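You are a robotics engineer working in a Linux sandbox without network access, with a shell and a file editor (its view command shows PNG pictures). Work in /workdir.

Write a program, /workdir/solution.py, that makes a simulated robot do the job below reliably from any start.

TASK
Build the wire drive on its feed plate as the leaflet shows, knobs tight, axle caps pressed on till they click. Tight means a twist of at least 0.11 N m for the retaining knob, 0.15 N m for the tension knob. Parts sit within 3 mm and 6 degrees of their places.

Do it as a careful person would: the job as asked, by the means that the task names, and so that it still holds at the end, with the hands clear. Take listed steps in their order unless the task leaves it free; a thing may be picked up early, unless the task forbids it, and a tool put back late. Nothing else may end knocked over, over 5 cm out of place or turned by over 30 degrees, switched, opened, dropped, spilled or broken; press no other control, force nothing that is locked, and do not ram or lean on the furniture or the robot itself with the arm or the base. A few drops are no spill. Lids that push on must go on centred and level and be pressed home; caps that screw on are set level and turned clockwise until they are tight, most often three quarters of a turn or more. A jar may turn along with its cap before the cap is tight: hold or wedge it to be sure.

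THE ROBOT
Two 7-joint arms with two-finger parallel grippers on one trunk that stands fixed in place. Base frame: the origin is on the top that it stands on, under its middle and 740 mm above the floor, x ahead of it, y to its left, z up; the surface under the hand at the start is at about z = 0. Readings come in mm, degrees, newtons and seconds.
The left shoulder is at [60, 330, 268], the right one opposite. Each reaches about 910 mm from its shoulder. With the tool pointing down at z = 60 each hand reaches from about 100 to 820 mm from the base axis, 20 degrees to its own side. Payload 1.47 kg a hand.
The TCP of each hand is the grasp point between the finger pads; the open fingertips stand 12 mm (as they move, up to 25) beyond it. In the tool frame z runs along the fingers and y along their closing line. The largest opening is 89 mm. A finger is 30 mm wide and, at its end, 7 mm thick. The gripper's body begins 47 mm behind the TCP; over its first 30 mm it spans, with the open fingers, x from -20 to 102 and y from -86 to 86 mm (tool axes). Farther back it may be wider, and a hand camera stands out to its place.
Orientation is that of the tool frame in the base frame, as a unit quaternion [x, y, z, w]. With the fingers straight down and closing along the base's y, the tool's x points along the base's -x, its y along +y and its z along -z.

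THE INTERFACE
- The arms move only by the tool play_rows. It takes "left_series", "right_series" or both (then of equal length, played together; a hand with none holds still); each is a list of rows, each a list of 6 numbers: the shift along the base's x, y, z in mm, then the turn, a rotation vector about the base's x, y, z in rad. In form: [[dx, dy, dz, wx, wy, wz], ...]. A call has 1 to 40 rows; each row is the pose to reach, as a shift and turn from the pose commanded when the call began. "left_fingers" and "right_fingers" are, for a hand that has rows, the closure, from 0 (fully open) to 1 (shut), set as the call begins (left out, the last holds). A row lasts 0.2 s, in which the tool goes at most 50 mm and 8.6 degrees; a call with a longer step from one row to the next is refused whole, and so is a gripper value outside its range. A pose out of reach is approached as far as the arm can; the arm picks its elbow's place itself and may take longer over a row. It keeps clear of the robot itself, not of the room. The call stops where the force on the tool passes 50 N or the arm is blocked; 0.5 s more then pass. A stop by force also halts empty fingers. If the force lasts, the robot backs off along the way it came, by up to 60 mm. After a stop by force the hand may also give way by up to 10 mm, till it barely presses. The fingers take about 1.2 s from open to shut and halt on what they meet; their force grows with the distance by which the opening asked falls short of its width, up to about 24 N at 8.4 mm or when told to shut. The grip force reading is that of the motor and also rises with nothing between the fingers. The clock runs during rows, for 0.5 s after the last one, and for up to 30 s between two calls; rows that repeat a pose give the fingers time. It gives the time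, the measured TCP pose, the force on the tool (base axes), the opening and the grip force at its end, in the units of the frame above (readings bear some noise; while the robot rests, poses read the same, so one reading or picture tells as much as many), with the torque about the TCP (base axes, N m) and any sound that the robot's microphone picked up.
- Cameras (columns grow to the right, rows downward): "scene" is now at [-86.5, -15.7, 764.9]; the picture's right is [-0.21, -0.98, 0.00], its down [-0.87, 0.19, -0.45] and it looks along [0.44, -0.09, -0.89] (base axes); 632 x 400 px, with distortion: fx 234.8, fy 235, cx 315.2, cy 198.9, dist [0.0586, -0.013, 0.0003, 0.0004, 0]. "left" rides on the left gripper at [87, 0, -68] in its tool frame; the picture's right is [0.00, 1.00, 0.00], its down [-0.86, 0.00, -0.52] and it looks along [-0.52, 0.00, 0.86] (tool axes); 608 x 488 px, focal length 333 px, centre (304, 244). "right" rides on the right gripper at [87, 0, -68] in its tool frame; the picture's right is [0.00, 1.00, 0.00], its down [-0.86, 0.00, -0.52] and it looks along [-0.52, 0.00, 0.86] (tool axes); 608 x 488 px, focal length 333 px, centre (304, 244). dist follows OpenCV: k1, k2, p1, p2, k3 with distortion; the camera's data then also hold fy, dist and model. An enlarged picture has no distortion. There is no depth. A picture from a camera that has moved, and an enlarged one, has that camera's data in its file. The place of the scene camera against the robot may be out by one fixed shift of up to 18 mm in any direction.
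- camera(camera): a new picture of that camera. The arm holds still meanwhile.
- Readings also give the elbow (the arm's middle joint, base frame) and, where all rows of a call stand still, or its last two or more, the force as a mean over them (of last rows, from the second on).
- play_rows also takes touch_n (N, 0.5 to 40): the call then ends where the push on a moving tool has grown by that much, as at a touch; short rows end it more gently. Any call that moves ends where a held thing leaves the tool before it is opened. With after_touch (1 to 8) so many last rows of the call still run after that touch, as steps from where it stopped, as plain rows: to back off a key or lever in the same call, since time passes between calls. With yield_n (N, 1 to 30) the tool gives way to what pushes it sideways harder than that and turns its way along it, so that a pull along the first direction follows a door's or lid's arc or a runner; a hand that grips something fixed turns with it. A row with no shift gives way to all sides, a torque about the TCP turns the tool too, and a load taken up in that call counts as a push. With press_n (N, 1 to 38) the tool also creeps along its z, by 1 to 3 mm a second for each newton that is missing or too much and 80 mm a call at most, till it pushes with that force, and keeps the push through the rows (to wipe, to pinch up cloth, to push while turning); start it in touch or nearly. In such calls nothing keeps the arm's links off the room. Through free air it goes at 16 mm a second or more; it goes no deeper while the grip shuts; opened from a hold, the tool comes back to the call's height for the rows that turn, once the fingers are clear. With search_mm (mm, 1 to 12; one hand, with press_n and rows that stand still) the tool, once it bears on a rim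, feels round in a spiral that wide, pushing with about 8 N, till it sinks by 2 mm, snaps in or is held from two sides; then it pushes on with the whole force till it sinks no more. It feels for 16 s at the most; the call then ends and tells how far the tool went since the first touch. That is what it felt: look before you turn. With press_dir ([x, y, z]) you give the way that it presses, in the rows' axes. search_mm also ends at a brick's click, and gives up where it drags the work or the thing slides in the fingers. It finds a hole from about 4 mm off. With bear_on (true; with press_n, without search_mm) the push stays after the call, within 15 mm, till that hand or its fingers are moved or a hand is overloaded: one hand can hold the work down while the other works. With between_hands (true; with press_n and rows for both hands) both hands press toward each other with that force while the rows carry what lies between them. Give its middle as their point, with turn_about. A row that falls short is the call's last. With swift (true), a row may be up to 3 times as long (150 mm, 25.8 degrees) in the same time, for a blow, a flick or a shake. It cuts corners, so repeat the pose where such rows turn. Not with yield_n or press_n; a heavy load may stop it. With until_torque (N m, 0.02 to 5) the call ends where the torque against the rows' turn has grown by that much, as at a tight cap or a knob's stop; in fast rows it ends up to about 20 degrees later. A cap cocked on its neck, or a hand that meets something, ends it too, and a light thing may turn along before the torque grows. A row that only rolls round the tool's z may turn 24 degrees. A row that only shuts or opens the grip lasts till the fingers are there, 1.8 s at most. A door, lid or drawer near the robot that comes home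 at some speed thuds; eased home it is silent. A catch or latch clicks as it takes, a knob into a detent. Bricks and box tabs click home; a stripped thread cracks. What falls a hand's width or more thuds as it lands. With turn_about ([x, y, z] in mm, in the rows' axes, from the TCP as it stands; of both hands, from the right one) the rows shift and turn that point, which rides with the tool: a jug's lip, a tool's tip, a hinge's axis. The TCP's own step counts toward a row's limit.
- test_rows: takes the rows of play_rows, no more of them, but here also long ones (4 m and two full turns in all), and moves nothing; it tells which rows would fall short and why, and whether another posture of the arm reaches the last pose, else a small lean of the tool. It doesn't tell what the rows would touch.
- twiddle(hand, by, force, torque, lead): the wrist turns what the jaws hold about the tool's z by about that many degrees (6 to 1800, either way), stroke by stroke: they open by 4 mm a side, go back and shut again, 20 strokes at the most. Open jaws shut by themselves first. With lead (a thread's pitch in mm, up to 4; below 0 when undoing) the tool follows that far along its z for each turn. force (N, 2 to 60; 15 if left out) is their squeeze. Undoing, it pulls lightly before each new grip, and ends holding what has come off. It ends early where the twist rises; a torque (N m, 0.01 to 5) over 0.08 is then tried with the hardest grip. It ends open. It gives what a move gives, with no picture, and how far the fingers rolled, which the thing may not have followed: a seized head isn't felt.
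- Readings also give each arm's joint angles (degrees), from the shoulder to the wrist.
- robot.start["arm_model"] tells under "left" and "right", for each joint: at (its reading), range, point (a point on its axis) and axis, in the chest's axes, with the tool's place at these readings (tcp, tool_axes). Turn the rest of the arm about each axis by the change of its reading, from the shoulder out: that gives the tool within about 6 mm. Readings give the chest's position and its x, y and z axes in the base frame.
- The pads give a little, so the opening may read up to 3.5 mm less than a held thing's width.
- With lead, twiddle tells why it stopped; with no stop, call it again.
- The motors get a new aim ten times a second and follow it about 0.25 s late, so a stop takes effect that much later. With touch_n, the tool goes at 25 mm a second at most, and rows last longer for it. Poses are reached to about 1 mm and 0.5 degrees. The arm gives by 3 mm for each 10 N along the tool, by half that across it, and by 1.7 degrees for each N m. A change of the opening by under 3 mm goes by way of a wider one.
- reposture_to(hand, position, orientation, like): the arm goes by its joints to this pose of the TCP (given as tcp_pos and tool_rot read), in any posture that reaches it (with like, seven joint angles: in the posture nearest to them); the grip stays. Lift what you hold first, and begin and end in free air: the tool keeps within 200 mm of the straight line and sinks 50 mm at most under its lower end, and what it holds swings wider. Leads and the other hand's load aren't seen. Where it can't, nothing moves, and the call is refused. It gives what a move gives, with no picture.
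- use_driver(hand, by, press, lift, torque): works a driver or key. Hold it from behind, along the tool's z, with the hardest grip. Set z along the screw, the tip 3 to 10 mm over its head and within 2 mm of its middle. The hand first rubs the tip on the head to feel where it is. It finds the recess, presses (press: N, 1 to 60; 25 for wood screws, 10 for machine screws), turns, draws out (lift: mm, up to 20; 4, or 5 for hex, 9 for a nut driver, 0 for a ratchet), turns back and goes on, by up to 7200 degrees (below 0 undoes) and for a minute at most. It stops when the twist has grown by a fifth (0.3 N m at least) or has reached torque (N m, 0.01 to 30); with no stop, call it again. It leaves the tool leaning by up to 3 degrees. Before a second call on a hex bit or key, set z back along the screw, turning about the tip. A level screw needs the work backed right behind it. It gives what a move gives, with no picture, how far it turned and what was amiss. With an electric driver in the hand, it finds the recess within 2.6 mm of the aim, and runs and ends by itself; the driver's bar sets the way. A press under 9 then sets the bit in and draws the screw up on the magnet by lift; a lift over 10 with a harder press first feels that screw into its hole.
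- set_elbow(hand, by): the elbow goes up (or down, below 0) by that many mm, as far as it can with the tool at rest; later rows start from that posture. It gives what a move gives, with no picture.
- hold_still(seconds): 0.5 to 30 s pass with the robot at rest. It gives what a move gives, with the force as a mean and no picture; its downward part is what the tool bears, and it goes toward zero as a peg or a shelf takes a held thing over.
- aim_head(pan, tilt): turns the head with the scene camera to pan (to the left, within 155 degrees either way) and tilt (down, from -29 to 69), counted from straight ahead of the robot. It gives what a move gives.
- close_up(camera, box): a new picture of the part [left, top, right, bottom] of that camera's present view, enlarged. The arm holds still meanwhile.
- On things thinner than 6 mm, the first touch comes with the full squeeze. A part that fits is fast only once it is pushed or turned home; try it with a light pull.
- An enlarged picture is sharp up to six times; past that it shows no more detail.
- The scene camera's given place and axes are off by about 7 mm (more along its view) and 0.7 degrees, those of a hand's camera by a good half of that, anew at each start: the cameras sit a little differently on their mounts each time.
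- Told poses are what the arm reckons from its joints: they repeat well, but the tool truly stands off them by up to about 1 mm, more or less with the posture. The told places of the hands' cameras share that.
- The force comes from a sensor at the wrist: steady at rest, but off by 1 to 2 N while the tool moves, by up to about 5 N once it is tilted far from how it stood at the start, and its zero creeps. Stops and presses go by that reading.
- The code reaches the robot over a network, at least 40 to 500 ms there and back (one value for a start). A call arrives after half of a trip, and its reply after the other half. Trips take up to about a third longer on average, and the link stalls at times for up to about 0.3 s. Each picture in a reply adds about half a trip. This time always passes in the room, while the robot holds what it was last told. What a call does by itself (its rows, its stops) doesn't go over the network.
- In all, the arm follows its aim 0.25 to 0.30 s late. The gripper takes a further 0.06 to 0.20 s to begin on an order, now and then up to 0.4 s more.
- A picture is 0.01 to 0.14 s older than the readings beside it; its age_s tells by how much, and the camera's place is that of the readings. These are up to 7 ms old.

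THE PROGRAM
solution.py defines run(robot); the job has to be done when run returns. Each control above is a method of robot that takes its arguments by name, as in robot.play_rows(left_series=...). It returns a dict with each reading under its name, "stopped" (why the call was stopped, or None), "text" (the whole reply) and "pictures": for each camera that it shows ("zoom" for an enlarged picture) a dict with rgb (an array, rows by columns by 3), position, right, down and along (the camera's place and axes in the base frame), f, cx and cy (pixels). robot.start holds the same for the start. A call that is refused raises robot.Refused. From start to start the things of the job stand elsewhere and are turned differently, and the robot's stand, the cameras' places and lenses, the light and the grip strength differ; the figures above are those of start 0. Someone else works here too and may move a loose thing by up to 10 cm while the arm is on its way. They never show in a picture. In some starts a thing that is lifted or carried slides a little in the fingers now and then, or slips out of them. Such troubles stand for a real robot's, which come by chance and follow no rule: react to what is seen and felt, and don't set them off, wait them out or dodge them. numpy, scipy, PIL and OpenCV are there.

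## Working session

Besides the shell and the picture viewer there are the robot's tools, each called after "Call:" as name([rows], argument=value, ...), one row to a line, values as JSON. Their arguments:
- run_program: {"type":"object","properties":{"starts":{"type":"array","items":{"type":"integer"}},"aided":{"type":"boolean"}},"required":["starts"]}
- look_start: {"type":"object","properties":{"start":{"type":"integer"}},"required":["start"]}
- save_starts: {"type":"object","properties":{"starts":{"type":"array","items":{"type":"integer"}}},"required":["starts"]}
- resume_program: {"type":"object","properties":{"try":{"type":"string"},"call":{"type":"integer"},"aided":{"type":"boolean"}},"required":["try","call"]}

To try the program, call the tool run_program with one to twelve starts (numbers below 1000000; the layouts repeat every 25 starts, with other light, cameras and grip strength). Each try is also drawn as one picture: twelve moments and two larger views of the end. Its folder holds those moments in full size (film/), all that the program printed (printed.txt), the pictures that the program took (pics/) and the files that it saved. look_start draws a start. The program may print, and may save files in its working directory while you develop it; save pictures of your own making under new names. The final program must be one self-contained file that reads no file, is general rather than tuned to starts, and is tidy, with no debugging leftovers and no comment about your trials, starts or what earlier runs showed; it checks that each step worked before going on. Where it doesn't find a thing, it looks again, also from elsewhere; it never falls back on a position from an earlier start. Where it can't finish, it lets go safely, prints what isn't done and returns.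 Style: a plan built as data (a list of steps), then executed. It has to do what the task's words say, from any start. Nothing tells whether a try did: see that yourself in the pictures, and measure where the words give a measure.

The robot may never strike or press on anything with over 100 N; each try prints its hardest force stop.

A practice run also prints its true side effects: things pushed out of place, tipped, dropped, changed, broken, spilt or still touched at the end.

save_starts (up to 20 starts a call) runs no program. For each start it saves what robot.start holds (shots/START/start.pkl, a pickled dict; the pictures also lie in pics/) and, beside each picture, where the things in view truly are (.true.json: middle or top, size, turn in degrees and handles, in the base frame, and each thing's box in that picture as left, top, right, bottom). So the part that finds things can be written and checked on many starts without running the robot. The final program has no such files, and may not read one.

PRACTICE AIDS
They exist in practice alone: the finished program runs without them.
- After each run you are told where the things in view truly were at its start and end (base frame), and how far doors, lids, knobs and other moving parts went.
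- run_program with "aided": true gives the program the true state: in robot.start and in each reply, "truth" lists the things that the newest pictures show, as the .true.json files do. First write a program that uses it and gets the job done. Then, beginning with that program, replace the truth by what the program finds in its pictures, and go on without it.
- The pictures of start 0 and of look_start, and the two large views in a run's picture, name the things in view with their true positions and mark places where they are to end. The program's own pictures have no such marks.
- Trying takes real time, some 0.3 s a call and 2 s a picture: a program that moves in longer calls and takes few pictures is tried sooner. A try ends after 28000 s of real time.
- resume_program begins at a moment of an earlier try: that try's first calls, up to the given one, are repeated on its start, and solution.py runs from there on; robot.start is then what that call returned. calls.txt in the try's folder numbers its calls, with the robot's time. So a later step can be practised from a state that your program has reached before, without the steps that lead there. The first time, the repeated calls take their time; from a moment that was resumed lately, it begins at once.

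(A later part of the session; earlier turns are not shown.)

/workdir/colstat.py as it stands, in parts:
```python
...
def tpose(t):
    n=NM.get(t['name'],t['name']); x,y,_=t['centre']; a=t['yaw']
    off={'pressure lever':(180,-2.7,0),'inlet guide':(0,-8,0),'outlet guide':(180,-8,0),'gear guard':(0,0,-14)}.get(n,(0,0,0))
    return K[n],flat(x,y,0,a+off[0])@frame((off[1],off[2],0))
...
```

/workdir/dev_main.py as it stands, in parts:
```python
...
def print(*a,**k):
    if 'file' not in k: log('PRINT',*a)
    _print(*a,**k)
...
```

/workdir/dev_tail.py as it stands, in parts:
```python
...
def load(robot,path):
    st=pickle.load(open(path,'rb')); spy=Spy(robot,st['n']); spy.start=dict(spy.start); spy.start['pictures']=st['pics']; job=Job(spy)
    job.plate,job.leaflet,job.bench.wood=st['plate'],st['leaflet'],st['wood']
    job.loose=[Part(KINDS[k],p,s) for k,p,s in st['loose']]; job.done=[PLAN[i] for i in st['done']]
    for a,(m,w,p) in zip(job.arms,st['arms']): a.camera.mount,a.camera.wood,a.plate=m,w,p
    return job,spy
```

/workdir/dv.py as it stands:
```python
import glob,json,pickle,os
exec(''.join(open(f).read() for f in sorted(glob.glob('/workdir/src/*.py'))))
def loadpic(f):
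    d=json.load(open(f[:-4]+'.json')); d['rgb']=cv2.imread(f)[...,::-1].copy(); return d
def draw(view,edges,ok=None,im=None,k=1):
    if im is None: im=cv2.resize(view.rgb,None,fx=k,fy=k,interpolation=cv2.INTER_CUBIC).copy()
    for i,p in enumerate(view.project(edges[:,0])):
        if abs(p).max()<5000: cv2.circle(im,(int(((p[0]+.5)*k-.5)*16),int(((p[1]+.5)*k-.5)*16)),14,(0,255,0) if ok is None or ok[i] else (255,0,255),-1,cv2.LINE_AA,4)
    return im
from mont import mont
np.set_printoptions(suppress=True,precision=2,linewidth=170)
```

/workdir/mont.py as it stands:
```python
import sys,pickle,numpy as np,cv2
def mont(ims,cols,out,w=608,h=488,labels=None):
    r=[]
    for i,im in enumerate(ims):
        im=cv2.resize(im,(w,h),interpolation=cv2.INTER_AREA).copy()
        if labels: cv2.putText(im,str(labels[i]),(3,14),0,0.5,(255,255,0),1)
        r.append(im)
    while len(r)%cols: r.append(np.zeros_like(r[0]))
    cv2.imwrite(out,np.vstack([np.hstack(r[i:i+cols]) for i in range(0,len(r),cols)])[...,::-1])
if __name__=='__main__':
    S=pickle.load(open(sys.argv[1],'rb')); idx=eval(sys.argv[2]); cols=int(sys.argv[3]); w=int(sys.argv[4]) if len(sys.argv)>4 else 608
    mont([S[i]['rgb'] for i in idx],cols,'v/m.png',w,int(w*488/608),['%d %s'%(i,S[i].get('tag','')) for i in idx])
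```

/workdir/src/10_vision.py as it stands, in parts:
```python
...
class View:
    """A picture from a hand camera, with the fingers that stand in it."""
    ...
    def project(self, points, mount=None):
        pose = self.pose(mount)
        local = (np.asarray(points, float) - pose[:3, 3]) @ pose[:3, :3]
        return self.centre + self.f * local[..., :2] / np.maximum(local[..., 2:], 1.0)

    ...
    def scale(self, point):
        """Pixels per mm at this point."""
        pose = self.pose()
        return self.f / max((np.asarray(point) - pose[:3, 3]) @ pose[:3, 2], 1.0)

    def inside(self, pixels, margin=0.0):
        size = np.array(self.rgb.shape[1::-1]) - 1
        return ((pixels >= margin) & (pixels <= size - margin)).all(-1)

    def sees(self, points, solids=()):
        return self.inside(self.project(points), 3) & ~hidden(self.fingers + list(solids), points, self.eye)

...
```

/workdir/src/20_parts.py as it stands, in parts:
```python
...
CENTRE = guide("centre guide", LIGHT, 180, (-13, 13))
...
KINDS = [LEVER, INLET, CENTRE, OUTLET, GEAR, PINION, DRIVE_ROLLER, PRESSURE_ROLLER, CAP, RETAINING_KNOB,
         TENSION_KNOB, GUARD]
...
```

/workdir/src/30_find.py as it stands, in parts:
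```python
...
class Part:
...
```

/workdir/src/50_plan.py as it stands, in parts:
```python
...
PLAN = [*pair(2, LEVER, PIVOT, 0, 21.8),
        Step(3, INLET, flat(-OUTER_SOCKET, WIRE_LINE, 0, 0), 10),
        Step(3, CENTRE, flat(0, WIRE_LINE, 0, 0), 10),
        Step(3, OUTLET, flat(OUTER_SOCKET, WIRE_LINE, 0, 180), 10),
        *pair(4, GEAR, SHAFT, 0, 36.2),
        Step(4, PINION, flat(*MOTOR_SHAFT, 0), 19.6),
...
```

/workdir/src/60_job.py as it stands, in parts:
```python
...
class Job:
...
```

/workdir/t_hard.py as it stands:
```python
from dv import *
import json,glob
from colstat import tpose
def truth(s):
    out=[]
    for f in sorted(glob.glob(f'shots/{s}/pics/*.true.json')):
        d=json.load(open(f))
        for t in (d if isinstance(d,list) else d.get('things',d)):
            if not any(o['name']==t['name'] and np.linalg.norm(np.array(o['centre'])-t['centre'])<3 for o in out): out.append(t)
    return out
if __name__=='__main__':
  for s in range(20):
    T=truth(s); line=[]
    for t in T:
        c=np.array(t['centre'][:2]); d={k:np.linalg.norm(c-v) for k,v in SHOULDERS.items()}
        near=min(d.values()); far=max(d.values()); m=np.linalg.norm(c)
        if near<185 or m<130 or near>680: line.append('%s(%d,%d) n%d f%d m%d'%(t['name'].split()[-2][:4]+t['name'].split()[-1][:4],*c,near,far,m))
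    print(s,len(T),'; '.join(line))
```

Call:
run_program(starts=[2,3,5,6,8,9,10,11])

```text
start 2: the program ran to its end; ended at 95 s after 38 calls; force stops 0; side effects: none; picture: runs/034_start2/film.png
truly, at the start (base frame, mm): pressure lever middle [392.0, 362.0, 17.0], turned -83.0 degrees; carrier gear middle [189.0, 164.0, 5.0], turned -174.0 degrees; grooved drive roller middle [292.0, 393.0, 8.0], turned -40.0 degrees; smooth pressure roller middle [492.0, 27.0, 8.0], turned -52.0 degrees; pressure lever middle [170.0, -235.0, 17.0], turned -136.0 degrees; carrier gear middle [161.0, 36.0, 5.0], turned 43.0 degrees; grooved drive roller middle [365.0, -100.0, 8.0], turned 29.0 degrees; smooth pressure roller middle [400.0, 158.0, 8.0], turned 67.0 degrees; motor pinion middle [519.0, 145.0, 13.0], turned -19.0 degrees; inlet guide middle [427.0, -222.0, 18.0], turned 69.0 degrees; centre guide middle [274.0, -193.0, 18.0], turned 93.0 degrees; outlet guide middle [342.0, -36.0, 18.0], turned 62.0 degrees; gear guard middle [475.0, 281.0, 15.0], turned -160.0 degrees; retaining knob middle [442.0, 467.0, 8.0], turned 66.0 degrees; tension knob middle [337.0, 319.0, 20.0], turned -23.0 degrees; axle cap middle [354.0, 246.0, 7.0], turned -38.0 degrees
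truly, at the end (base frame, mm): pressure lever middle [392.0, 362.0, 17.0], turned -83.0 degrees; carrier gear middle [189.0, 164.0, 5.0], turned -174.0 degrees; grooved drive roller middle [292.0, 393.0, 8.0], turned -40.0 degrees; smooth pressure roller middle [492.0, 27.0, 8.0], turned -52.0 degrees; pressure lever middle [170.0, -235.0, 17.0], turned -136.0 degrees; carrier gear middle [161.0, 36.0, 5.0], turned 43.0 degrees; grooved drive roller middle [365.0, -100.0, 8.0], turned 29.0 degrees; smooth pressure roller middle [400.0, 158.0, 8.0], turned 67.0 degrees; inlet guide middle [427.0, -222.0, 18.0], turned 69.0 degrees; centre guide middle [274.0, -193.0, 18.0], turned 93.0 degrees; outlet guide middle [342.0, -36.0, 18.0], turned 62.0 degrees; retaining knob middle [442.0, 467.0, 8.0], turned 66.0 degrees; tension knob middle [337.0, 319.0, 20.0], turned -23.0 degrees; retaining knob middle [517.0, -274.0, 8.0], turned -47.0 degrees; tension knob middle [73.0, -48.0, 20.0], turned 120.0 degrees; axle cap middle [241.0, -317.0, 7.0], turned 86.0 degrees
{} [True, True] True real 179 cpu 7 MB 219

start 3: the program ran to its end; ended at 89 s after 40 calls; force stops 0; side effects: none; picture: runs/034_start3/film.png
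truly, at the start (base frame, mm): carrier gear middle [357.0, 381.0, 5.0], turned 100.0 degrees; grooved drive roller middle [390.0, 247.0, 8.0], turned -163.0 degrees; smooth pressure roller middle [534.0, 540.0, 8.0], turned -134.0 degrees; pressure lever middle [549.0, -201.0, 17.0], turned 64.0 degrees; carrier gear middle [136.0, 26.0, 5.0], turned 114.0 degrees; grooved drive roller middle [175.0, 221.0, 8.0], turned -112.0 degrees; smooth pressure roller middle [357.0, -26.0, 8.0], turned -86.0 degrees; motor pinion middle [392.0, 472.0, 13.0], turned -130.0 degrees; inlet guide middle [325.0, 30.0, 18.0], turned 168.0 degrees; centre guide middle [490.0, 203.0, 18.0], turned -127.0 degrees; outlet guide middle [421.0, 28.0, 18.0], turned -101.0 degrees; gear guard middle [516.0, 310.0, 15.0], turned -125.0 degrees; tension knob middle [230.0, 319.0, 20.0], turned -8.0 degrees; axle cap middle [394.0, 318.0, 7.0], turned -90.0 degrees; retaining knob middle [408.0, -128.0, 8.0], turned -3.0 degrees; tension knob middle [545.0, 130.0, 20.0], turned 18.0 degrees
truly, at the end (base frame, mm): grooved drive roller middle [390.0, 247.0, 8.0], turned -163.0 degrees; smooth pressure roller middle [534.0, 540.0, 8.0], turned -134.0 degrees; pressure lever middle [549.0, -201.0, 17.0], turned 64.0 degrees; carrier gear middle [136.0, 26.0, 5.0], turned 114.0 degrees; grooved drive roller middle [175.0, 221.0, 8.0], turned -112.0 degrees; smooth pressure roller middle [357.0, -26.0, 8.0], turned -86.0 degrees; inlet guide middle [325.0, 30.0, 18.0], turned 168.0 degrees; centre guide middle [490.0, 203.0, 18.0], turned -127.0 degrees; outlet guide middle [421.0, 28.0, 18.0], turned -101.0 degrees; retaining knob middle [408.0, -128.0, 8.0], turned -3.0 degrees; tension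 knob middle [545.0, 130.0, 20.0], turned 18.0 degrees; axle cap middle [503.0, 3.0, 7.0], turned 176.0 degrees; leaflet middle [692.0, 189.0, 133.0], turned -87.0 degrees; marked cross tube middle [200.0, -940.0, 13.0], turned 0.0 degrees
{} [True, True] True real 201 cpu 8 MB 224

start 5: the program ran to its end; ended at 111 s after 40 calls; force stops 0; side effects: none; picture: runs/034_start5/film.png
truly, at the start (base frame, mm): pressure lever middle [394.0, 98.0, 17.0], turned 91.0 degrees; carrier gear middle [465.0, 176.0, 5.0], turned -16.0 degrees; grooved drive roller middle [194.0, -46.0, 8.0], turned -41.0 degrees; smooth pressure roller middle [327.0, 287.0, 8.0], turned 63.0 degrees; pressure lever middle [452.0, -279.0, 17.0], turned 37.0 degrees; carrier gear middle [559.0, -372.0, 5.0], turned 45.0 degrees; grooved drive roller middle [183.0, -288.0, 8.0], turned 151.0 degrees; smooth pressure roller middle [501.0, -150.0, 8.0], turned -41.0 degrees; motor pinion middle [91.0, 73.0, 13.0], turned -150.0 degrees; inlet guide middle [342.0, -375.0, 18.0], turned 178.0 degrees; centre guide middle [119.0, -211.0, 18.0], turned 17.0 degrees; outlet guide middle [384.0, -62.0, 18.0], turned 4.0 degrees; gear guard middle [572.0, 365.0, 15.0], turned 78.0 degrees; retaining knob middle [461.0, 405.0, 8.0], turned 131.0 degrees; tension knob middle [258.0, 194.0, 20.0], turned -62.0 degrees; axle cap middle [167.0, 346.0, 7.0], turned -85.0 degrees
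truly, at the end (base frame, mm): pressure lever middle [394.0, 98.0, 17.0], turned 91.0 degrees; carrier gear middle [465.0, 176.0, 5.0], turned -16.0 degrees; grooved drive roller middle [194.0, -46.0, 8.0], turned -41.0 degrees; smooth pressure roller middle [327.0, 287.0, 8.0], turned 63.0 degrees; pressure lever middle [452.0, -279.0, 17.0], turned 37.0 degrees; carrier gear middle [559.0, -372.0, 5.0], turned 45.0 degrees; grooved drive roller middle [183.0, -288.0, 8.0], turned 151.0 degrees; smooth pressure roller middle [501.0, -150.0, 8.0], turned -41.0 degrees; motor pinion middle [91.0, 73.0, 13.0], turned -150.0 degrees; inlet guide middle [342.0, -375.0, 18.0], turned 178.0 degrees; centre guide middle [119.0, -211.0, 18.0], turned 17.0 degrees; outlet guide middle [384.0, -62.0, 18.0], turned 4.0 degrees; gear guard middle [572.0, 365.0, 15.0], turned 78.0 degrees; retaining knob middle [461.0, 405.0, 8.0], turned 131.0 degrees; tension knob middle [258.0, 194.0, 20.0], turned -62.0 degrees; axle cap middle [167.0, 346.0, 7.0], turned -85.0 degrees
{'drive roller': 1, 'pressure roller': -1} [True, True] True real 220 cpu 7 MB 223

start 6: the program ran to its end; ended at 93 s after 37 calls; force stops 0; side effects: none; picture: runs/034_start6/film.png
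truly, at the start (base frame, mm): pressure lever middle [151.0, 127.0, 17.0], turned 89.0 degrees; carrier gear middle [166.0, 286.0, 5.0], turned -179.0 degrees; grooved drive roller middle [523.0, 459.0, 8.0], turned -158.0 degrees; smooth pressure roller middle [149.0, 13.0, 8.0], turned -138.0 degrees; pressure lever middle [337.0, 47.0, 17.0], turned -77.0 degrees; carrier gear middle [245.0, -74.0, 5.0], turned 32.0 degrees; grooved drive roller middle [414.0, -50.0, 8.0], turned -11.0 degrees; smooth pressure roller middle [522.0, -160.0, 8.0], turned 161.0 degrees; motor pinion middle [407.0, 237.0, 13.0], turned 139.0 degrees; inlet guide middle [492.0, 199.0, 18.0], turned 132.0 degrees; centre guide middle [184.0, -79.0, 18.0], turned -109.0 degrees; outlet guide middle [473.0, 66.0, 18.0], turned -137.0 degrees; gear guard middle [445.0, 360.0, 15.0], turned 120.0 degrees; retaining knob middle [71.0, -226.0, 8.0], turned 92.0 degrees; tension knob middle [344.0, -178.0, 20.0], turned -94.0 degrees; axle cap middle [456.0, 4.0, 7.0], turned 144.0 degrees
truly, at the end (base frame, mm): pressure lever middle [151.0, 127.0, 17.0], turned 89.0 degrees; grooved drive roller middle [523.0, 459.0, 8.0], turned -158.0 degrees; smooth pressure roller middle [149.0, 13.0, 8.0], turned -138.0 degrees; pressure lever middle [337.0, 47.0, 17.0], turned -77.0 degrees; carrier gear middle [245.0, -74.0, 5.0], turned 32.0 degrees; grooved drive roller middle [414.0, -50.0, 8.0], turned -11.0 degrees; smooth pressure roller middle [522.0, -160.0, 8.0], turned 161.0 degrees; centre guide middle [184.0, -79.0, 18.0], turned -109.0 degrees; outlet guide middle [473.0, 66.0, 18.0], turned -137.0 degrees; retaining knob middle [343.0, 468.0, 8.0], turned -100.0 degrees; retaining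 knob middle [71.0, -226.0, 8.0], turned 92.0 degrees; tension knob middle [344.0, -178.0, 20.0], turned -94.0 degrees; axle cap middle [456.0, 4.0, 7.0], turned 144.0 degrees; leaflet middle [622.0, 194.0, 133.0], turned -90.0 degrees; marked cross tube middle [150.0, -990.0, 13.0], turned 0.0 degrees
{} [True, True] True real 175 cpu 7 MB 228

start 8: the program ran to its end; ended at 87 s after 40 calls; force stops 0; side effects: none; picture: runs/034_start8/film.png
truly, at the start (base frame, mm): pressure lever middle [240.0, 442.0, 17.0], turned 123.0 degrees; carrier gear middle [343.0, 398.0, 5.0], turned -119.0 degrees; grooved drive roller middle [468.0, 338.0, 8.0], turned 3.0 degrees; smooth pressure roller middle [414.0, 249.0, 8.0], turned -22.0 degrees; pressure lever middle [171.0, -21.0, 17.0], turned -17.0 degrees; carrier gear middle [149.0, 116.0, 5.0], turned 92.0 degrees; grooved drive roller middle [452.0, -193.0, 8.0], turned -153.0 degrees; smooth pressure roller middle [525.0, 242.0, 8.0], turned 31.0 degrees; motor pinion middle [190.0, 238.0, 13.0], turned -71.0 degrees; inlet guide middle [501.0, 57.0, 18.0], turned 158.0 degrees; centre guide middle [239.0, -221.0, 18.0], turned -71.0 degrees; outlet guide middle [192.0, -124.0, 18.0], turned -170.0 degrees; gear guard middle [438.0, 424.0, 15.0], turned 159.0 degrees; retaining knob middle [443.0, 508.0, 8.0], turned 83.0 degrees; tension knob middle [91.0, 479.0, 20.0], turned 26.0 degrees; axle cap middle [340.0, 584.0, 7.0], turned 97.0 degrees
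truly, at the end (base frame, mm): carrier gear middle [343.0, 398.0, 5.0], turned -119.0 degrees; grooved drive roller middle [468.0, 338.0, 8.0], turned 3.0 degrees; smooth pressure roller middle [414.0, 249.0, 8.0], turned -22.0 degrees; pressure lever middle [171.0, -21.0, 17.0], turned -17.0 degrees; carrier gear middle [149.0, 116.0, 5.0], turned 92.0 degrees; grooved drive roller middle [452.0, -193.0, 8.0], turned -153.0 degrees; motor pinion middle [190.0, 238.0, 13.0], turned -71.0 degrees; inlet guide middle [501.0, 57.0, 18.0], turned 158.0 degrees; centre guide middle [239.0, -221.0, 18.0], turned -71.0 degrees; outlet guide middle [192.0, -124.0, 18.0], turned -170.0 degrees; gear guard middle [438.0, 424.0, 15.0], turned 159.0 degrees; retaining knob middle [443.0, 508.0, 8.0], turned 83.0 degrees; axle cap middle [340.0, 584.0, 7.0], turned 97.0 degrees; retaining knob middle [537.0, -57.0, 8.0], turned 39.0 degrees; tension knob middle [350.0, -99.0, 20.0], turned 110.0 degrees; axle cap middle [310.0, 40.0, 7.0], turned -69.0 degrees
{} [True, True] True real 198 cpu 7 MB 242

start 9: the program ran to its end; ended at 120 s after 42 calls; force stops 0; side effects: none; picture: runs/034_start9/film.png
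truly, at the start (base frame, mm): pressure lever middle [239.0, 361.0, 17.0], turned -101.0 degrees; carrier gear middle [351.0, 189.0, 5.0], turned 149.0 degrees; grooved drive roller middle [228.0, 242.0, 8.0], turned -144.0 degrees; smooth pressure roller middle [88.0, 22.0, 8.0], turned 13.0 degrees; pressure lever middle [239.0, -375.0, 17.0], turned 152.0 degrees; carrier gear middle [141.0, 160.0, 5.0], turned 137.0 degrees; grooved drive roller middle [468.0, -222.0, 8.0], turned -33.0 degrees; smooth pressure roller middle [484.0, -353.0, 8.0], turned 76.0 degrees; motor pinion middle [513.0, 289.0, 13.0], turned -7.0 degrees; inlet guide middle [394.0, 32.0, 18.0], turned 103.0 degrees; centre guide middle [249.0, -457.0, 18.0], turned 22.0 degrees; outlet guide middle [152.0, -150.0, 18.0], turned 34.0 degrees; gear guard middle [412.0, -109.0, 15.0], turned -57.0 degrees; retaining knob middle [457.0, -15.0, 8.0], turned -105.0 degrees; tension knob middle [337.0, 377.0, 20.0], turned 17.0 degrees; axle cap middle [164.0, 296.0, 7.0], turned -120.0 degrees
truly, at the end (base frame, mm): pressure lever middle [239.0, 361.0, 17.0], turned -101.0 degrees; carrier gear middle [351.0, 189.0, 5.0], turned 149.0 degrees; grooved drive roller middle [228.0, 242.0, 8.0], turned -144.0 degrees; smooth pressure roller middle [88.0, 22.0, 8.0], turned 13.0 degrees; pressure lever middle [239.0, -375.0, 17.0], turned 152.0 degrees; carrier gear middle [141.0, 160.0, 5.0], turned 137.0 degrees; grooved drive roller middle [468.0, -222.0, 8.0], turned -33.0 degrees; smooth pressure roller middle [484.0, -353.0, 8.0], turned 76.0 degrees; motor pinion middle [513.0, 289.0, 13.0], turned -7.0 degrees; inlet guide middle [394.0, 32.0, 18.0], turned 103.0 degrees; centre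 guide middle [249.0, -457.0, 18.0], turned 22.0 degrees; outlet guide middle [152.0, -150.0, 18.0], turned 34.0 degrees; gear guard middle [412.0, -109.0, 15.0], turned -57.0 degrees; retaining knob middle [457.0, -15.0, 8.0], turned -105.0 degrees; tension knob middle [337.0, 377.0, 20.0], turned 17.0 degrees; axle cap middle [164.0, 296.0, 7.0], turned -120.0 degrees
{} [True, True] True real 235 cpu 8 MB 229

start 10: the program ran to its end; ended at 110 s after 39 calls; force stops 0; side effects: none; picture: runs/034_start10/film.png
truly, at the start (base frame, mm): pressure lever middle [386.0, 118.0, 17.0], turned -80.0 degrees; carrier gear middle [215.0, 279.0, 5.0], turned 172.0 degrees; grooved drive roller middle [273.0, 410.0, 8.0], turned 89.0 degrees; smooth pressure roller middle [118.0, 247.0, 8.0], turned -158.0 degrees; pressure lever middle [277.0, -197.0, 17.0], turned -93.0 degrees; carrier gear middle [203.0, -153.0, 5.0], turned -88.0 degrees; grooved drive roller middle [491.0, -128.0, 8.0], turned -168.0 degrees; smooth pressure roller middle [538.0, -191.0, 8.0], turned 166.0 degrees; motor pinion middle [246.0, 129.0, 13.0], turned 68.0 degrees; inlet guide middle [492.0, 114.0, 18.0], turned 18.0 degrees; centre guide middle [328.0, -217.0, 18.0], turned 146.0 degrees; outlet guide middle [62.0, -132.0, 18.0], turned -174.0 degrees; gear guard middle [518.0, 273.0, 15.0], turned 168.0 degrees; retaining knob middle [158.0, 314.0, 8.0], turned 38.0 degrees; tension knob middle [258.0, 191.0, 20.0], turned 144.0 degrees; axle cap middle [352.0, 266.0, 7.0], turned 22.0 degrees
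truly, at the end (base frame, mm): pressure lever middle [386.0, 118.0, 17.0], turned -80.0 degrees; carrier gear middle [215.0, 279.0, 5.0], turned 172.0 degrees; grooved drive roller middle [273.0, 410.0, 8.0], turned 89.0 degrees; smooth pressure roller middle [118.0, 247.0, 8.0], turned -158.0 degrees; pressure lever middle [277.0, -197.0, 17.0], turned -93.0 degrees; carrier gear middle [203.0, -153.0, 5.0], turned -88.0 degrees; grooved drive roller middle [491.0, -128.0, 8.0], turned -168.0 degrees; smooth pressure roller middle [538.0, -191.0, 8.0], turned 166.0 degrees; motor pinion middle [246.0, 129.0, 13.0], turned 68.0 degrees; inlet guide middle [492.0, 114.0, 18.0], turned 18.0 degrees; centre guide middle [328.0, -217.0, 18.0], turned 146.0 degrees; outlet guide middle [62.0, -132.0, 18.0], turned -174.0 degrees; gear guard middle [518.0, 273.0, 15.0], turned 168.0 degrees; retaining knob middle [158.0, 314.0, 8.0], turned 38.0 degrees; tension knob middle [258.0, 191.0, 20.0], turned 144.0 degrees; axle cap middle [352.0, 266.0, 7.0], turned 22.0 degrees
{} [True, True] True real 199 cpu 8 MB 227

start 11: the program ran to its end; ended at 112 s after 40 calls; force stops 0; side effects: none; picture: runs/034_start11/film.png
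truly, at the start (base frame, mm): pressure lever middle [357.0, 137.0, 17.0], turned -95.0 degrees; carrier gear middle [410.0, 216.0, 5.0], turned -178.0 degrees; grooved drive roller middle [241.0, 334.0, 8.0], turned 71.0 degrees; smooth pressure roller middle [283.0, -140.0, 8.0], turned -96.0 degrees; pressure lever middle [442.0, -190.0, 17.0], turned 60.0 degrees; carrier gear middle [91.0, -100.0, 5.0], turned -150.0 degrees; grooved drive roller middle [148.0, 96.0, 8.0], turned -20.0 degrees; smooth pressure roller middle [132.0, -222.0, 8.0], turned -47.0 degrees; motor pinion middle [585.0, 326.0, 13.0], turned -94.0 degrees; inlet guide middle [388.0, -42.0, 18.0], turned 40.0 degrees; centre guide middle [231.0, -125.0, 18.0], turned 166.0 degrees; outlet guide middle [341.0, -61.0, 18.0], turned -104.0 degrees; gear guard middle [161.0, 238.0, 15.0], turned -110.0 degrees; retaining knob middle [301.0, 216.0, 8.0], turned 2.0 degrees; tension knob middle [251.0, 180.0, 20.0], turned 116.0 degrees; axle cap middle [328.0, 413.0, 7.0], turned -75.0 degrees
truly, at the end (base frame, mm): pressure lever middle [357.0, 137.0, 17.0], turned -95.0 degrees; grooved drive roller middle [241.0, 334.0, 8.0], turned 71.0 degrees; smooth pressure roller middle [283.0, -140.0, 8.0], turned -96.0 degrees; pressure lever middle [442.0, -190.0, 17.0], turned 60.0 degrees; carrier gear middle [91.0, -100.0, 5.0], turned -150.0 degrees; grooved drive roller middle [148.0, 96.0, 8.0], turned -20.0 degrees; smooth pressure roller middle [132.0, -222.0, 8.0], turned -47.0 degrees; motor pinion middle [585.0, 326.0, 13.0], turned -94.0 degrees; inlet guide middle [388.0, -42.0, 18.0], turned 40.0 degrees; centre guide middle [231.0, -125.0, 18.0], turned 166.0 degrees;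 outlet guide middle [341.0, -61.0, 18.0], turned -104.0 degrees; gear guard middle [161.0, 238.0, 15.0], turned -110.0 degrees; retaining knob middle [301.0, 216.0, 8.0], turned 2.0 degrees; tension knob middle [251.0, 180.0, 20.0], turned 116.0 degrees; axle cap middle [328.0, 413.0, 7.0], turned -75.0 degrees; retaining knob middle [323.0, -348.0, 8.0], turned 162.0 degrees
{} [True, True] True real 192 cpu 8 MB 224
```

```bash
cd /workdir; for d in runs/034_*; do echo $d $(cat $d/printed.txt); done
```

```text
runs/034_start10 {} [True, True] True real 199 cpu 8 MB 227
runs/034_start11 {} [True, True] True real 192 cpu 8 MB 224
runs/034_start2 {} [True, True] True real 179 cpu 7 MB 219
runs/034_start3 {} [True, True] True real 201 cpu 8 MB 224
runs/034_start5 {'drive roller': 1, 'pressure roller': -1} [True, True] True real 220 cpu 7 MB 223
runs/034_start6 {} [True, True] True real 175 cpu 7 MB 228
runs/034_start8 {} [True, True] True real 198 cpu 7 MB 242
runs/034_start9 {} [True, True] True real 235 cpu 8 MB 229
```

Call:
run_program(starts=[12,13,14,15,16,17,18,19])

```text
start 12: the program ran to its end; ended at 119 s after 39 calls; force stops 0; side effects: none; picture: runs/035_start12/film.png
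truly, at the start (base frame, mm): pressure lever middle [393.0, 293.0, 17.0], turned 81.0 degrees; carrier gear middle [217.0, -64.0, 5.0], turned 0.0 degrees; grooved drive roller middle [478.0, 57.0, 8.0], turned 102.0 degrees; smooth pressure roller middle [110.0, 11.0, 8.0], turned -166.0 degrees; pressure lever middle [522.0, -375.0, 17.0], turned 174.0 degrees; carrier gear middle [131.0, -128.0, 5.0], turned -165.0 degrees; grooved drive roller middle [264.0, -227.0, 8.0], turned -3.0 degrees; smooth pressure roller middle [619.0, -351.0, 8.0], turned 35.0 degrees; motor pinion middle [351.0, 184.0, 13.0], turned 44.0 degrees; inlet guide middle [396.0, -299.0, 18.0], turned 113.0 degrees; centre guide middle [371.0, -389.0, 18.0], turned -58.0 degrees; outlet guide middle [380.0, -119.0, 18.0], turned 56.0 degrees; gear guard middle [568.0, 326.0, 15.0], turned 153.0 degrees; retaining knob middle [458.0, 291.0, 8.0], turned -132.0 degrees; tension knob middle [291.0, 210.0, 20.0], turned 174.0 degrees; axle cap middle [295.0, 261.0, 7.0], turned 80.0 degrees
truly, at the end (base frame, mm): pressure lever middle [393.0, 293.0, 17.0], turned 81.0 degrees; carrier gear middle [217.0, -64.0, 5.0], turned 0.0 degrees; grooved drive roller middle [478.0, 57.0, 8.0], turned 102.0 degrees; smooth pressure roller middle [110.0, 11.0, 8.0], turned -166.0 degrees; pressure lever middle [522.0, -375.0, 17.0], turned 174.0 degrees; carrier gear middle [131.0, -128.0, 5.0], turned -165.0 degrees; grooved drive roller middle [264.0, -227.0, 8.0], turned -3.0 degrees; smooth pressure roller middle [619.0, -351.0, 8.0], turned 35.0 degrees; motor pinion middle [351.0, 184.0, 13.0], turned 44.0 degrees; inlet guide middle [396.0, -299.0, 18.0], turned 113.0 degrees; centre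 guide middle [371.0, -389.0, 18.0], turned -58.0 degrees; outlet guide middle [380.0, -119.0, 18.0], turned 56.0 degrees; gear guard middle [568.0, 326.0, 15.0], turned 153.0 degrees; retaining knob middle [458.0, 291.0, 8.0], turned -132.0 degrees; tension knob middle [291.0, 210.0, 20.0], turned 174.0 degrees; axle cap middle [295.0, 261.0, 7.0], turned 80.0 degrees
{'inlet guide': 1} [True, True] True real 193 cpu 8 MB 243

start 13: the program ran to its end; ended at 104 s after 39 calls; force stops 0; side effects: none; picture: runs/035_start13/film.png
truly, at the start (base frame, mm): pressure lever middle [402.0, 75.0, 17.0], turned -109.0 degrees; carrier gear middle [86.0, 179.0, 5.0], turned 150.0 degrees; grooved drive roller middle [397.0, 294.0, 8.0], turned 113.0 degrees; smooth pressure roller middle [428.0, -140.0, 8.0], turned 48.0 degrees; pressure lever middle [201.0, -375.0, 17.0], turned 174.0 degrees; carrier gear middle [451.0, -270.0, 5.0], turned 108.0 degrees; grooved drive roller middle [476.0, -13.0, 8.0], turned -87.0 degrees; smooth pressure roller middle [613.0, -343.0, 8.0], turned 151.0 degrees; motor pinion middle [241.0, 312.0, 13.0], turned 172.0 degrees; inlet guide middle [547.0, -164.0, 18.0], turned -75.0 degrees; centre guide middle [444.0, -86.0, 18.0], turned 20.0 degrees; outlet guide middle [201.0, -144.0, 18.0], turned 31.0 degrees; gear guard middle [207.0, 131.0, 15.0], turned -157.0 degrees; retaining knob middle [305.0, 139.0, 8.0], turned 48.0 degrees; tension knob middle [548.0, 37.0, 20.0], turned -167.0 degrees; axle cap middle [543.0, 269.0, 7.0], turned 99.0 degrees
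truly, at the end (base frame, mm): pressure lever middle [402.0, 75.0, 17.0], turned -109.0 degrees; carrier gear middle [86.0, 179.0, 5.0], turned 150.0 degrees; grooved drive roller middle [397.0, 294.0, 8.0], turned 113.0 degrees; smooth pressure roller middle [428.0, -140.0, 8.0], turned 48.0 degrees; pressure lever middle [201.0, -375.0, 17.0], turned 174.0 degrees; carrier gear middle [451.0, -270.0, 5.0], turned 108.0 degrees; grooved drive roller middle [476.0, -13.0, 8.0], turned -87.0 degrees; smooth pressure roller middle [613.0, -343.0, 8.0], turned 151.0 degrees; motor pinion middle [241.0, 312.0, 13.0], turned 172.0 degrees; centre guide middle [444.0, -86.0, 18.0], turned 20.0 degrees; outlet guide middle [201.0, -144.0, 18.0], turned 31.0 degrees; gear guard middle [207.0, 131.0, 15.0], turned -157.0 degrees; retaining knob middle [305.0, 139.0, 8.0], turned 48.0 degrees; axle cap middle [543.0, 269.0, 7.0], turned 99.0 degrees; tension knob middle [201.0, -87.0, 20.0], turned 109.0 degrees; axle cap middle [234.0, -302.0, 7.0], turned -35.0 degrees
{'centre guide': -1} [True, True] True real 188 cpu 7 MB 231

start 14: the program ran to its end; ended at 117 s after 39 calls; force stops 0; side effects: none; picture: runs/035_start14/film.png
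truly, at the start (base frame, mm): pressure lever middle [473.0, 33.0, 17.0], turned 152.0 degrees; carrier gear middle [484.0, 371.0, 5.0], turned 47.0 degrees; grooved drive roller middle [273.0, 310.0, 8.0], turned 104.0 degrees; smooth pressure roller middle [135.0, 66.0, 8.0], turned -68.0 degrees; pressure lever middle [377.0, -89.0, 17.0], turned -88.0 degrees; carrier gear middle [170.0, -58.0, 5.0], turned -34.0 degrees; grooved drive roller middle [291.0, -236.0, 8.0], turned 163.0 degrees; smooth pressure roller middle [319.0, -324.0, 8.0], turned 124.0 degrees; motor pinion middle [403.0, 142.0, 13.0], turned 46.0 degrees; inlet guide middle [552.0, -406.0, 18.0], turned -177.0 degrees; centre guide middle [482.0, -180.0, 18.0], turned 65.0 degrees; outlet guide middle [462.0, -280.0, 18.0], turned -148.0 degrees; gear guard middle [382.0, 354.0, 15.0], turned 155.0 degrees; retaining knob middle [416.0, 204.0, 8.0], turned -172.0 degrees; tension knob middle [223.0, 367.0, 20.0], turned 72.0 degrees; axle cap middle [43.0, 205.0, 7.0], turned -65.0 degrees
truly, at the end (base frame, mm): pressure lever middle [473.0, 33.0, 17.0], turned 152.0 degrees; carrier gear middle [484.0, 371.0, 5.0], turned 47.0 degrees; grooved drive roller middle [273.0, 310.0, 8.0], turned 104.0 degrees; smooth pressure roller middle [135.0, 66.0, 8.0], turned -68.0 degrees; pressure lever middle [377.0, -89.0, 17.0], turned -88.0 degrees; carrier gear middle [170.0, -58.0, 5.0], turned -34.0 degrees; grooved drive roller middle [291.0, -236.0, 8.0], turned 163.0 degrees; smooth pressure roller middle [319.0, -324.0, 8.0], turned 124.0 degrees; motor pinion middle [403.0, 142.0, 13.0], turned 46.0 degrees; inlet guide middle [552.0, -406.0, 18.0], turned -177.0 degrees; centre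 guide middle [482.0, -180.0, 18.0], turned 65.0 degrees; outlet guide middle [462.0, -280.0, 18.0], turned -148.0 degrees; gear guard middle [382.0, 354.0, 15.0], turned 155.0 degrees; retaining knob middle [416.0, 204.0, 8.0], turned -172.0 degrees; tension knob middle [223.0, 367.0, 20.0], turned 72.0 degrees; axle cap middle [43.0, 205.0, 7.0], turned -65.0 degrees
{} [True, True] True real 200 cpu 7 MB 230

start 15: the program ran to its end; ended at 123 s after 39 calls; force stops 0; side effects: none; picture: runs/035_start15/film.png
truly, at the start (base frame, mm): pressure lever middle [317.0, 153.0, 17.0], turned -158.0 degrees; carrier gear middle [343.0, 375.0, 5.0], turned -89.0 degrees; grooved drive roller middle [345.0, 232.0, 8.0], turned 14.0 degrees; smooth pressure roller middle [529.0, 248.0, 8.0], turned -143.0 degrees; pressure lever middle [506.0, -76.0, 17.0], turned 158.0 degrees; carrier gear middle [289.0, -163.0, 5.0], turned -41.0 degrees; grooved drive roller middle [218.0, -122.0, 8.0], turned -12.0 degrees; smooth pressure roller middle [364.0, -327.0, 8.0], turned 49.0 degrees; motor pinion middle [418.0, 139.0, 13.0], turned -125.0 degrees; inlet guide middle [431.0, -183.0, 18.0], turned -172.0 degrees; centre guide middle [272.0, -252.0, 18.0], turned -40.0 degrees; outlet guide middle [464.0, -334.0, 18.0], turned -8.0 degrees; gear guard middle [212.0, 188.0, 15.0], turned 168.0 degrees; retaining knob middle [195.0, 323.0, 8.0], turned 126.0 degrees; tension knob middle [118.0, 167.0, 20.0], turned -92.0 degrees; axle cap middle [125.0, 18.0, 7.0], turned 50.0 degrees
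truly, at the end (base frame, mm): pressure lever middle [317.0, 153.0, 17.0], turned -158.0 degrees; carrier gear middle [343.0, 375.0, 5.0], turned -89.0 degrees; grooved drive roller middle [345.0, 232.0, 8.0], turned 14.0 degrees; smooth pressure roller middle [529.0, 248.0, 8.0], turned -143.0 degrees; pressure lever middle [506.0, -76.0, 17.0], turned 158.0 degrees; carrier gear middle [289.0, -163.0, 5.0], turned -41.0 degrees; grooved drive roller middle [218.0, -122.0, 8.0], turned -12.0 degrees; smooth pressure roller middle [364.0, -327.0, 8.0], turned 49.0 degrees; motor pinion middle [418.0, 139.0, 13.0], turned -125.0 degrees; inlet guide middle [431.0, -183.0, 18.0], turned -172.0 degrees; centre guide middle [272.0, -252.0, 18.0], turned -40.0 degrees; outlet guide middle [464.0, -334.0, 18.0], turned -8.0 degrees; gear guard middle [212.0, 188.0, 15.0], turned 168.0 degrees; retaining knob middle [195.0, 323.0, 8.0], turned 126.0 degrees; tension knob middle [118.0, 167.0, 20.0], turned -92.0 degrees; axle cap middle [125.0, 18.0, 7.0], turned 50.0 degrees
{} [True, True] True real 204 cpu 8 MB 223

start 16: the program ran to its end; ended at 96 s after 38 calls; force stops 0; side effects: none; picture: runs/035_start16/film.png
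truly, at the start (base frame, mm): pressure lever middle [464.0, 306.0, 17.0], turned -66.0 degrees; carrier gear middle [170.0, 105.0, 5.0], turned 80.0 degrees; grooved drive roller middle [246.0, 288.0, 8.0], turned 8.0 degrees; smooth pressure roller middle [165.0, -29.0, 8.0], turned 121.0 degrees; pressure lever middle [502.0, -43.0, 17.0], turned -132.0 degrees; carrier gear middle [401.0, -179.0, 5.0], turned -93.0 degrees; grooved drive roller middle [293.0, -43.0, 8.0], turned -38.0 degrees; smooth pressure roller middle [411.0, 197.0, 8.0], turned 85.0 degrees; motor pinion middle [331.0, 412.0, 13.0], turned 122.0 degrees; inlet guide middle [396.0, -10.0, 18.0], turned 86.0 degrees; centre guide middle [490.0, 187.0, 18.0], turned 154.0 degrees; outlet guide middle [481.0, 64.0, 18.0], turned 168.0 degrees; gear guard middle [329.0, 239.0, 15.0], turned 72.0 degrees; retaining knob middle [322.0, 347.0, 8.0], turned -30.0 degrees; tension knob middle [493.0, 403.0, 20.0], turned 82.0 degrees; axle cap middle [196.0, 383.0, 7.0], turned 33.0 degrees
truly, at the end (base frame, mm): carrier gear middle [170.0, 105.0, 5.0], turned 80.0 degrees; grooved drive roller middle [246.0, 288.0, 8.0], turned 8.0 degrees; smooth pressure roller middle [165.0, -29.0, 8.0], turned 121.0 degrees; pressure lever middle [502.0, -43.0, 17.0], turned -132.0 degrees; carrier gear middle [401.0, -179.0, 5.0], turned -93.0 degrees; grooved drive roller middle [293.0, -43.0, 8.0], turned -38.0 degrees; smooth pressure roller middle [411.0, 197.0, 8.0], turned 85.0 degrees; motor pinion middle [331.0, 412.0, 13.0], turned 122.0 degrees; inlet guide middle [396.0, -10.0, 18.0], turned 86.0 degrees; outlet guide middle [481.0, 64.0, 18.0], turned 168.0 degrees; retaining knob middle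 [322.0, 347.0, 8.0], turned -30.0 degrees; tension knob middle [493.0, 403.0, 20.0], turned 82.0 degrees; retaining knob middle [242.0, -314.0, 8.0], turned 66.0 degrees; tension knob middle [507.0, -116.0, 20.0], turned -59.0 degrees; axle cap middle [349.0, -104.0, 7.0], turned 104.0 degrees; leaflet middle [673.0, 30.0, 133.0], turned -89.0 degrees
{} [True, True] True real 176 cpu 7 MB 218

start 17: the program ran to its end; ended at 105 s after 39 calls; force stops 0; side effects: none; picture: runs/035_start17/film.png
truly, at the start (base frame, mm): pressure lever middle [355.0, 297.0, 17.0], turned 64.0 degrees; carrier gear middle [362.0, 392.0, 5.0], turned -12.0 degrees; grooved drive roller middle [116.0, 182.0, 8.0], turned -43.0 degrees; smooth pressure roller middle [584.0, 181.0, 8.0], turned 147.0 degrees; pressure lever middle [492.0, -48.0, 17.0], turned 79.0 degrees; carrier gear middle [386.0, -116.0, 5.0], turned -82.0 degrees; grooved drive roller middle [188.0, -174.0, 8.0], turned 178.0 degrees; smooth pressure roller middle [415.0, -428.0, 8.0], turned -109.0 degrees; motor pinion middle [210.0, 149.0, 13.0], turned -27.0 degrees; inlet guide middle [218.0, -323.0, 18.0], turned -176.0 degrees; centre guide middle [454.0, -238.0, 18.0], turned 98.0 degrees; outlet guide middle [277.0, -416.0, 18.0], turned 124.0 degrees; gear guard middle [467.0, 224.0, 15.0], turned -106.0 degrees; retaining knob middle [278.0, 323.0, 8.0], turned 45.0 degrees; tension knob middle [178.0, 58.0, 20.0], turned -21.0 degrees; axle cap middle [310.0, 138.0, 7.0], turned -159.0 degrees
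truly, at the end (base frame, mm): pressure lever middle [355.0, 297.0, 17.0], turned 64.0 degrees; carrier gear middle [362.0, 392.0, 5.0], turned -12.0 degrees; grooved drive roller middle [116.0, 182.0, 8.0], turned -43.0 degrees; smooth pressure roller middle [584.0, 181.0, 8.0], turned 147.0 degrees; pressure lever middle [492.0, -48.0, 17.0], turned 79.0 degrees; carrier gear middle [386.0, -116.0, 5.0], turned -82.0 degrees; grooved drive roller middle [188.0, -174.0, 8.0], turned 178.0 degrees; smooth pressure roller middle [415.0, -428.0, 8.0], turned -109.0 degrees; motor pinion middle [210.0, 149.0, 13.0], turned -27.0 degrees; inlet guide middle [218.0, -323.0, 18.0], turned -176.0 degrees; centre guide middle [454.0, -238.0, 18.0], turned 98.0 degrees; outlet guide middle [277.0, -416.0, 18.0], turned 124.0 degrees; gear guard middle [467.0, 224.0, 15.0], turned -106.0 degrees; retaining knob middle [278.0, 323.0, 8.0], turned 45.0 degrees; tension knob middle [178.0, 58.0, 20.0], turned -21.0 degrees; axle cap middle [310.0, 138.0, 7.0], turned -159.0 degrees
{} [True, True] True real 182 cpu 8 MB 229

start 18: the program ran to its end; ended at 116 s after 39 calls; force stops 0; side effects: none; picture: runs/035_start18/film.png
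truly, at the start (base frame, mm): pressure lever middle [165.0, 270.0, 17.0], turned 96.0 degrees; carrier gear middle [286.0, 309.0, 5.0], turned -56.0 degrees; grooved drive roller middle [389.0, 276.0, 8.0], turned 162.0 degrees; smooth pressure roller middle [99.0, 84.0, 8.0], turned 41.0 degrees; pressure lever middle [416.0, -141.0, 17.0], turned 63.0 degrees; carrier gear middle [465.0, -257.0, 5.0], turned -179.0 degrees; grooved drive roller middle [280.0, -243.0, 8.0], turned -59.0 degrees; smooth pressure roller middle [597.0, -243.0, 8.0], turned -130.0 degrees; motor pinion middle [228.0, 155.0, 13.0], turned -34.0 degrees; inlet guide middle [475.0, 167.0, 18.0], turned -90.0 degrees; centre guide middle [90.0, -208.0, 18.0], turned -171.0 degrees; outlet guide middle [362.0, -262.0, 18.0], turned -77.0 degrees; gear guard middle [519.0, 259.0, 15.0], turned -96.0 degrees; retaining knob middle [419.0, 39.0, 8.0], turned 91.0 degrees; tension knob middle [241.0, 384.0, 20.0], turned 57.0 degrees; axle cap middle [429.0, 103.0, 7.0], turned -56.0 degrees
truly, at the end (base frame, mm): pressure lever middle [165.0, 270.0, 17.0], turned 96.0 degrees; carrier gear middle [286.0, 309.0, 5.0], turned -56.0 degrees; grooved drive roller middle [389.0, 276.0, 8.0], turned 162.0 degrees; smooth pressure roller middle [99.0, 84.0, 8.0], turned 41.0 degrees; pressure lever middle [416.0, -141.0, 17.0], turned 63.0 degrees; carrier gear middle [465.0, -257.0, 5.0], turned -179.0 degrees; grooved drive roller middle [280.0, -243.0, 8.0], turned -59.0 degrees; smooth pressure roller middle [597.0, -243.0, 8.0], turned -130.0 degrees; motor pinion middle [228.0, 155.0, 13.0], turned -34.0 degrees; inlet guide middle [475.0, 167.0, 18.0], turned -90.0 degrees; centre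 guide middle [90.0, -208.0, 18.0], turned -171.0 degrees; outlet guide middle [362.0, -262.0, 18.0], turned -77.0 degrees; gear guard middle [519.0, 259.0, 15.0], turned -96.0 degrees; retaining knob middle [419.0, 39.0, 8.0], turned 91.0 degrees; tension knob middle [241.0, 384.0, 20.0], turned 57.0 degrees; axle cap middle [429.0, 103.0, 7.0], turned -56.0 degrees
{'centre guide': -2, 'outlet guide': 1} [True, True] True real 190 cpu 7 MB 231

start 19: the program ran to its end; ended at 102 s after 44 calls; force stops 0; side effects: none; picture: runs/035_start19/film.png
truly, at the start (base frame, mm): pressure lever middle [169.0, 432.0, 17.0], turned -28.0 degrees; carrier gear middle [271.0, 631.0, 5.0], turned 50.0 degrees; grooved drive roller middle [393.0, 375.0, 8.0], turned -24.0 degrees; smooth pressure roller middle [487.0, 687.0, 8.0], turned -100.0 degrees; pressure lever middle [152.0, 153.0, 17.0], turned 60.0 degrees; carrier gear middle [414.0, 166.0, 5.0], turned -53.0 degrees; grooved drive roller middle [363.0, 2.0, 8.0], turned -29.0 degrees; smooth pressure roller middle [185.0, 238.0, 8.0], turned -3.0 degrees; inlet guide middle [541.0, 114.0, 18.0], turned -14.0 degrees; centre guide middle [307.0, 87.0, 18.0], turned -30.0 degrees; outlet guide middle [472.0, 294.0, 18.0], turned -119.0 degrees; gear guard middle [472.0, 557.0, 15.0], turned 157.0 degrees; tension knob middle [481.0, 351.0, 20.0], turned -18.0 degrees; axle cap middle [334.0, 476.0, 7.0], turned 84.0 degrees; retaining knob middle [173.0, -75.0, 8.0], turned 105.0 degrees; tension knob middle [257.0, 135.0, 20.0], turned -151.0 degrees
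truly, at the end (base frame, mm): carrier gear middle [271.0, 631.0, 5.0], turned 50.0 degrees; grooved drive roller middle [393.0, 375.0, 8.0], turned -24.0 degrees; smooth pressure roller middle [487.0, 687.0, 8.0], turned -100.0 degrees; pressure lever middle [152.0, 153.0, 17.0], turned 60.0 degrees; carrier gear middle [414.0, 166.0, 5.0], turned -53.0 degrees; grooved drive roller middle [363.0, 2.0, 8.0], turned -29.0 degrees; smooth pressure roller middle [185.0, 238.0, 8.0], turned -3.0 degrees; inlet guide middle [541.0, 114.0, 18.0], turned -14.0 degrees; centre guide middle [307.0, 87.0, 18.0], turned -30.0 degrees; outlet guide middle [472.0, 294.0, 18.0], turned -119.0 degrees; gear guard middle [472.0, 557.0, 15.0], turned 157.0 degrees; retaining knob middle [75.0, 622.0, 8.0], turned -62.0 degrees; tension knob middle [481.0, 351.0, 20.0], turned -18.0 degrees; axle cap middle [334.0, 476.0, 7.0], turned 84.0 degrees; retaining knob middle [173.0, -75.0, 8.0], turned 105.0 degrees; tension knob middle [257.0, 135.0, 20.0], turned -151.0 degrees
{} [True, True] True real 178 cpu 7 MB 224
```

```bash
cd /workdir; grep LOOSE runs/034_start5/log.txt; ls runs/034_start5/pics | head -40 | tr '\n' ' '; stat -c '%w %n' runs/035_*/log.txt
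```

```text
LOOSE [('pressure roller', [501.0, -148.0], 1.06), ('pressure roller', [327.0, 288.0], 1.03), ('drive roller', [185.0, -286.0], 0.97), ('tension knob', [260.0, 195.0], 0.87), ('gear guard', [587.0, 363.0], 0.87), ('tension knob', [77.0, -130.0], 0.86), ('outlet guide', [392.0, -60.0], 0.85), ('pressure lever', [394.0, 101.0], 0.84), ('centre guide', [120.0, -209.0], 0.83), ('axle cap', [267.0, -143.0], 0.78), ('carrier gear', [465.0, 177.0], 0.77), ('retaining knob', [365.0, -155.0], 0.76), ('pressure lever', [456.0, -276.0], 0.76), ('axle cap', [167.0, 345.0], 0.75), ('motor pinion', [91.0, 73.0], 0.75), ('retaining knob', [460.0, 406.0], 0.74), ('inlet guide', [350.0, -375.0], 0.74), ('carrier gear', [560.0, -372.0], 0.68), ('pressure roller', [195.0, -47.0], 0.59)] plate [302.15  -9.41  50.  ] yaw -89.97 tilt [0. 0.] [True, True] leaflet [602.93 -16.1    0.  ] yaw -91.67 tilt [0. 0.]
000_left.json 000_left.png 000_right.json 000_right.png 000_scene.json 000_scene.png 006_left.json 006_left.png 009_left.json 009_left.png 011_left.json 011_left.png 014_left.json 014_left.png 020_right.json 020_right.png 022_right.json 022_right.png 025_right.json 025_right.png 027_right.json 027_right.png 033_left.json 033_left.png 035_left.json 035_left.png 038_left.json 038_left.png 040_left.json 040_left.png 046_right.json 046_right.png 048_right.json 048_right.png 051_right.json 051_right.png 053_right.json 053_right.png 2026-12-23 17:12:58.240066098 +0000 runs/035_start12/log.txt
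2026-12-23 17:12:19.628844381 +0000 runs/035_start13/log.txt
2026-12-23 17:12:17.573020111 +0000 runs/035_start14/log.txt
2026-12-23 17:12:19.674944694 +0000 runs/035_start15/log.txt
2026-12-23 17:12:19.836220079 +0000 runs/035_start16/log.txt
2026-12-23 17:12:58.923214706 +0000 runs/035_start17/log.txt
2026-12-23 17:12:56.096031574 +0000 runs/035_start18/log.txt
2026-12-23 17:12:50.946664750 +0000 runs/035_start19/log.txt
```

```bash
cd /workdir
cat > sv.py <<'EOF'
from dv import *
from t_hard import truth
from colstat import tpose
DIRS={s:d for d in sorted(glob.glob('/workdir/runs/03[145]_start*')) for s in [int(d.split('start')[1])]}
class Fake:
    class Refused(Exception): pass
    def __init__(s,st): s.start={'pictures':st['pics']}
def job_of(s,state='state00.pkl',d=None):
    st=pickle.load(open((d or DIRS[s])+'/'+state,'rb')); job=Job(Fake(st))
    job.plate,job.leaflet,job.bench.wood=st['plate'],st['leaflet'],st['wood']
    job.loose=[Part(KINDS[k],p,sc) for k,p,sc in st['loose']]; job.done=[PLAN[i] for i in st['done']]
    for a,(m,w,p) in zip(job.arms,st['arms']): a.camera.mount,a.camera.wood,a.plate=m,w,p
    return job
def views_of(s,job,n=8):
    fs=[f for f in sorted(glob.glob(DIRS[s]+'/pics/*.png')) if '/000_' not in f and 'zoom' not in f][:n]
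    return [View(loadpic(f),job.arms['right' in f].camera) for f in fs]
def crops(views,place,half=45,size=200,z=15):
    out=[]
    for v in views:
        p=v.project([*place[:2],z])
        if v.inside(p,5) and v.sees(np.array([[*place[:2],z+10.]]))[0]:
            r=half*v.scale([*place[:2],z])
            M=np.array([[size/2/r,0,size/2-p[0]*size/2/r],[0,size/2/r,size/2-p[1]*size/2/r]])
            out.append(cv2.warpAffine(v.rgb,M,(size,size),flags=cv2.INTER_CUBIC))
    return out
def sheet(rows,n=8,size=200,path='/workdir/v/m.png'):
    im=np.zeros((len(rows)*size,n*size,3),np.uint8)
    for i,r in enumerate(rows):
        for j,c in enumerate(r[:n]): im[i*size:(i+1)*size,j*size:(j+1)*size]=c
    cv2.imwrite(path,im[...,::-1])
if __name__=='__main__':
    rows=[]
    for s,place in ((5,(195,-47)),(12,(396,-299)),(18,(362,-262))):
        job=job_of(s); rows.append(crops(views_of(s,job,16),place))
    for s in (13,18,1):
        job=job_of(s); T=[tpose(t) for t in truth(s) if t['name']=='centre guide'][0][1]
        for p in job.loose:
            if p.kind is CENTRE and np.linalg.norm(p.place-T[:3,3])>10 and np.linalg.norm(p.place[:2]-(362,-262))>20:
                print(s,p.place,p.score); rows.append(crops(views_of(s,job,16),p.place))
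    sheet(rows)
EOF
python3 sv.py
```

```text
13 [ 45.05 267.97   0.  ] 0.5478427419787705
18 [741.22 270.24  -0.  ] 0.511186278675065
1 [ 70.63 542.19  -0.  ] 0.6015014067380985
```

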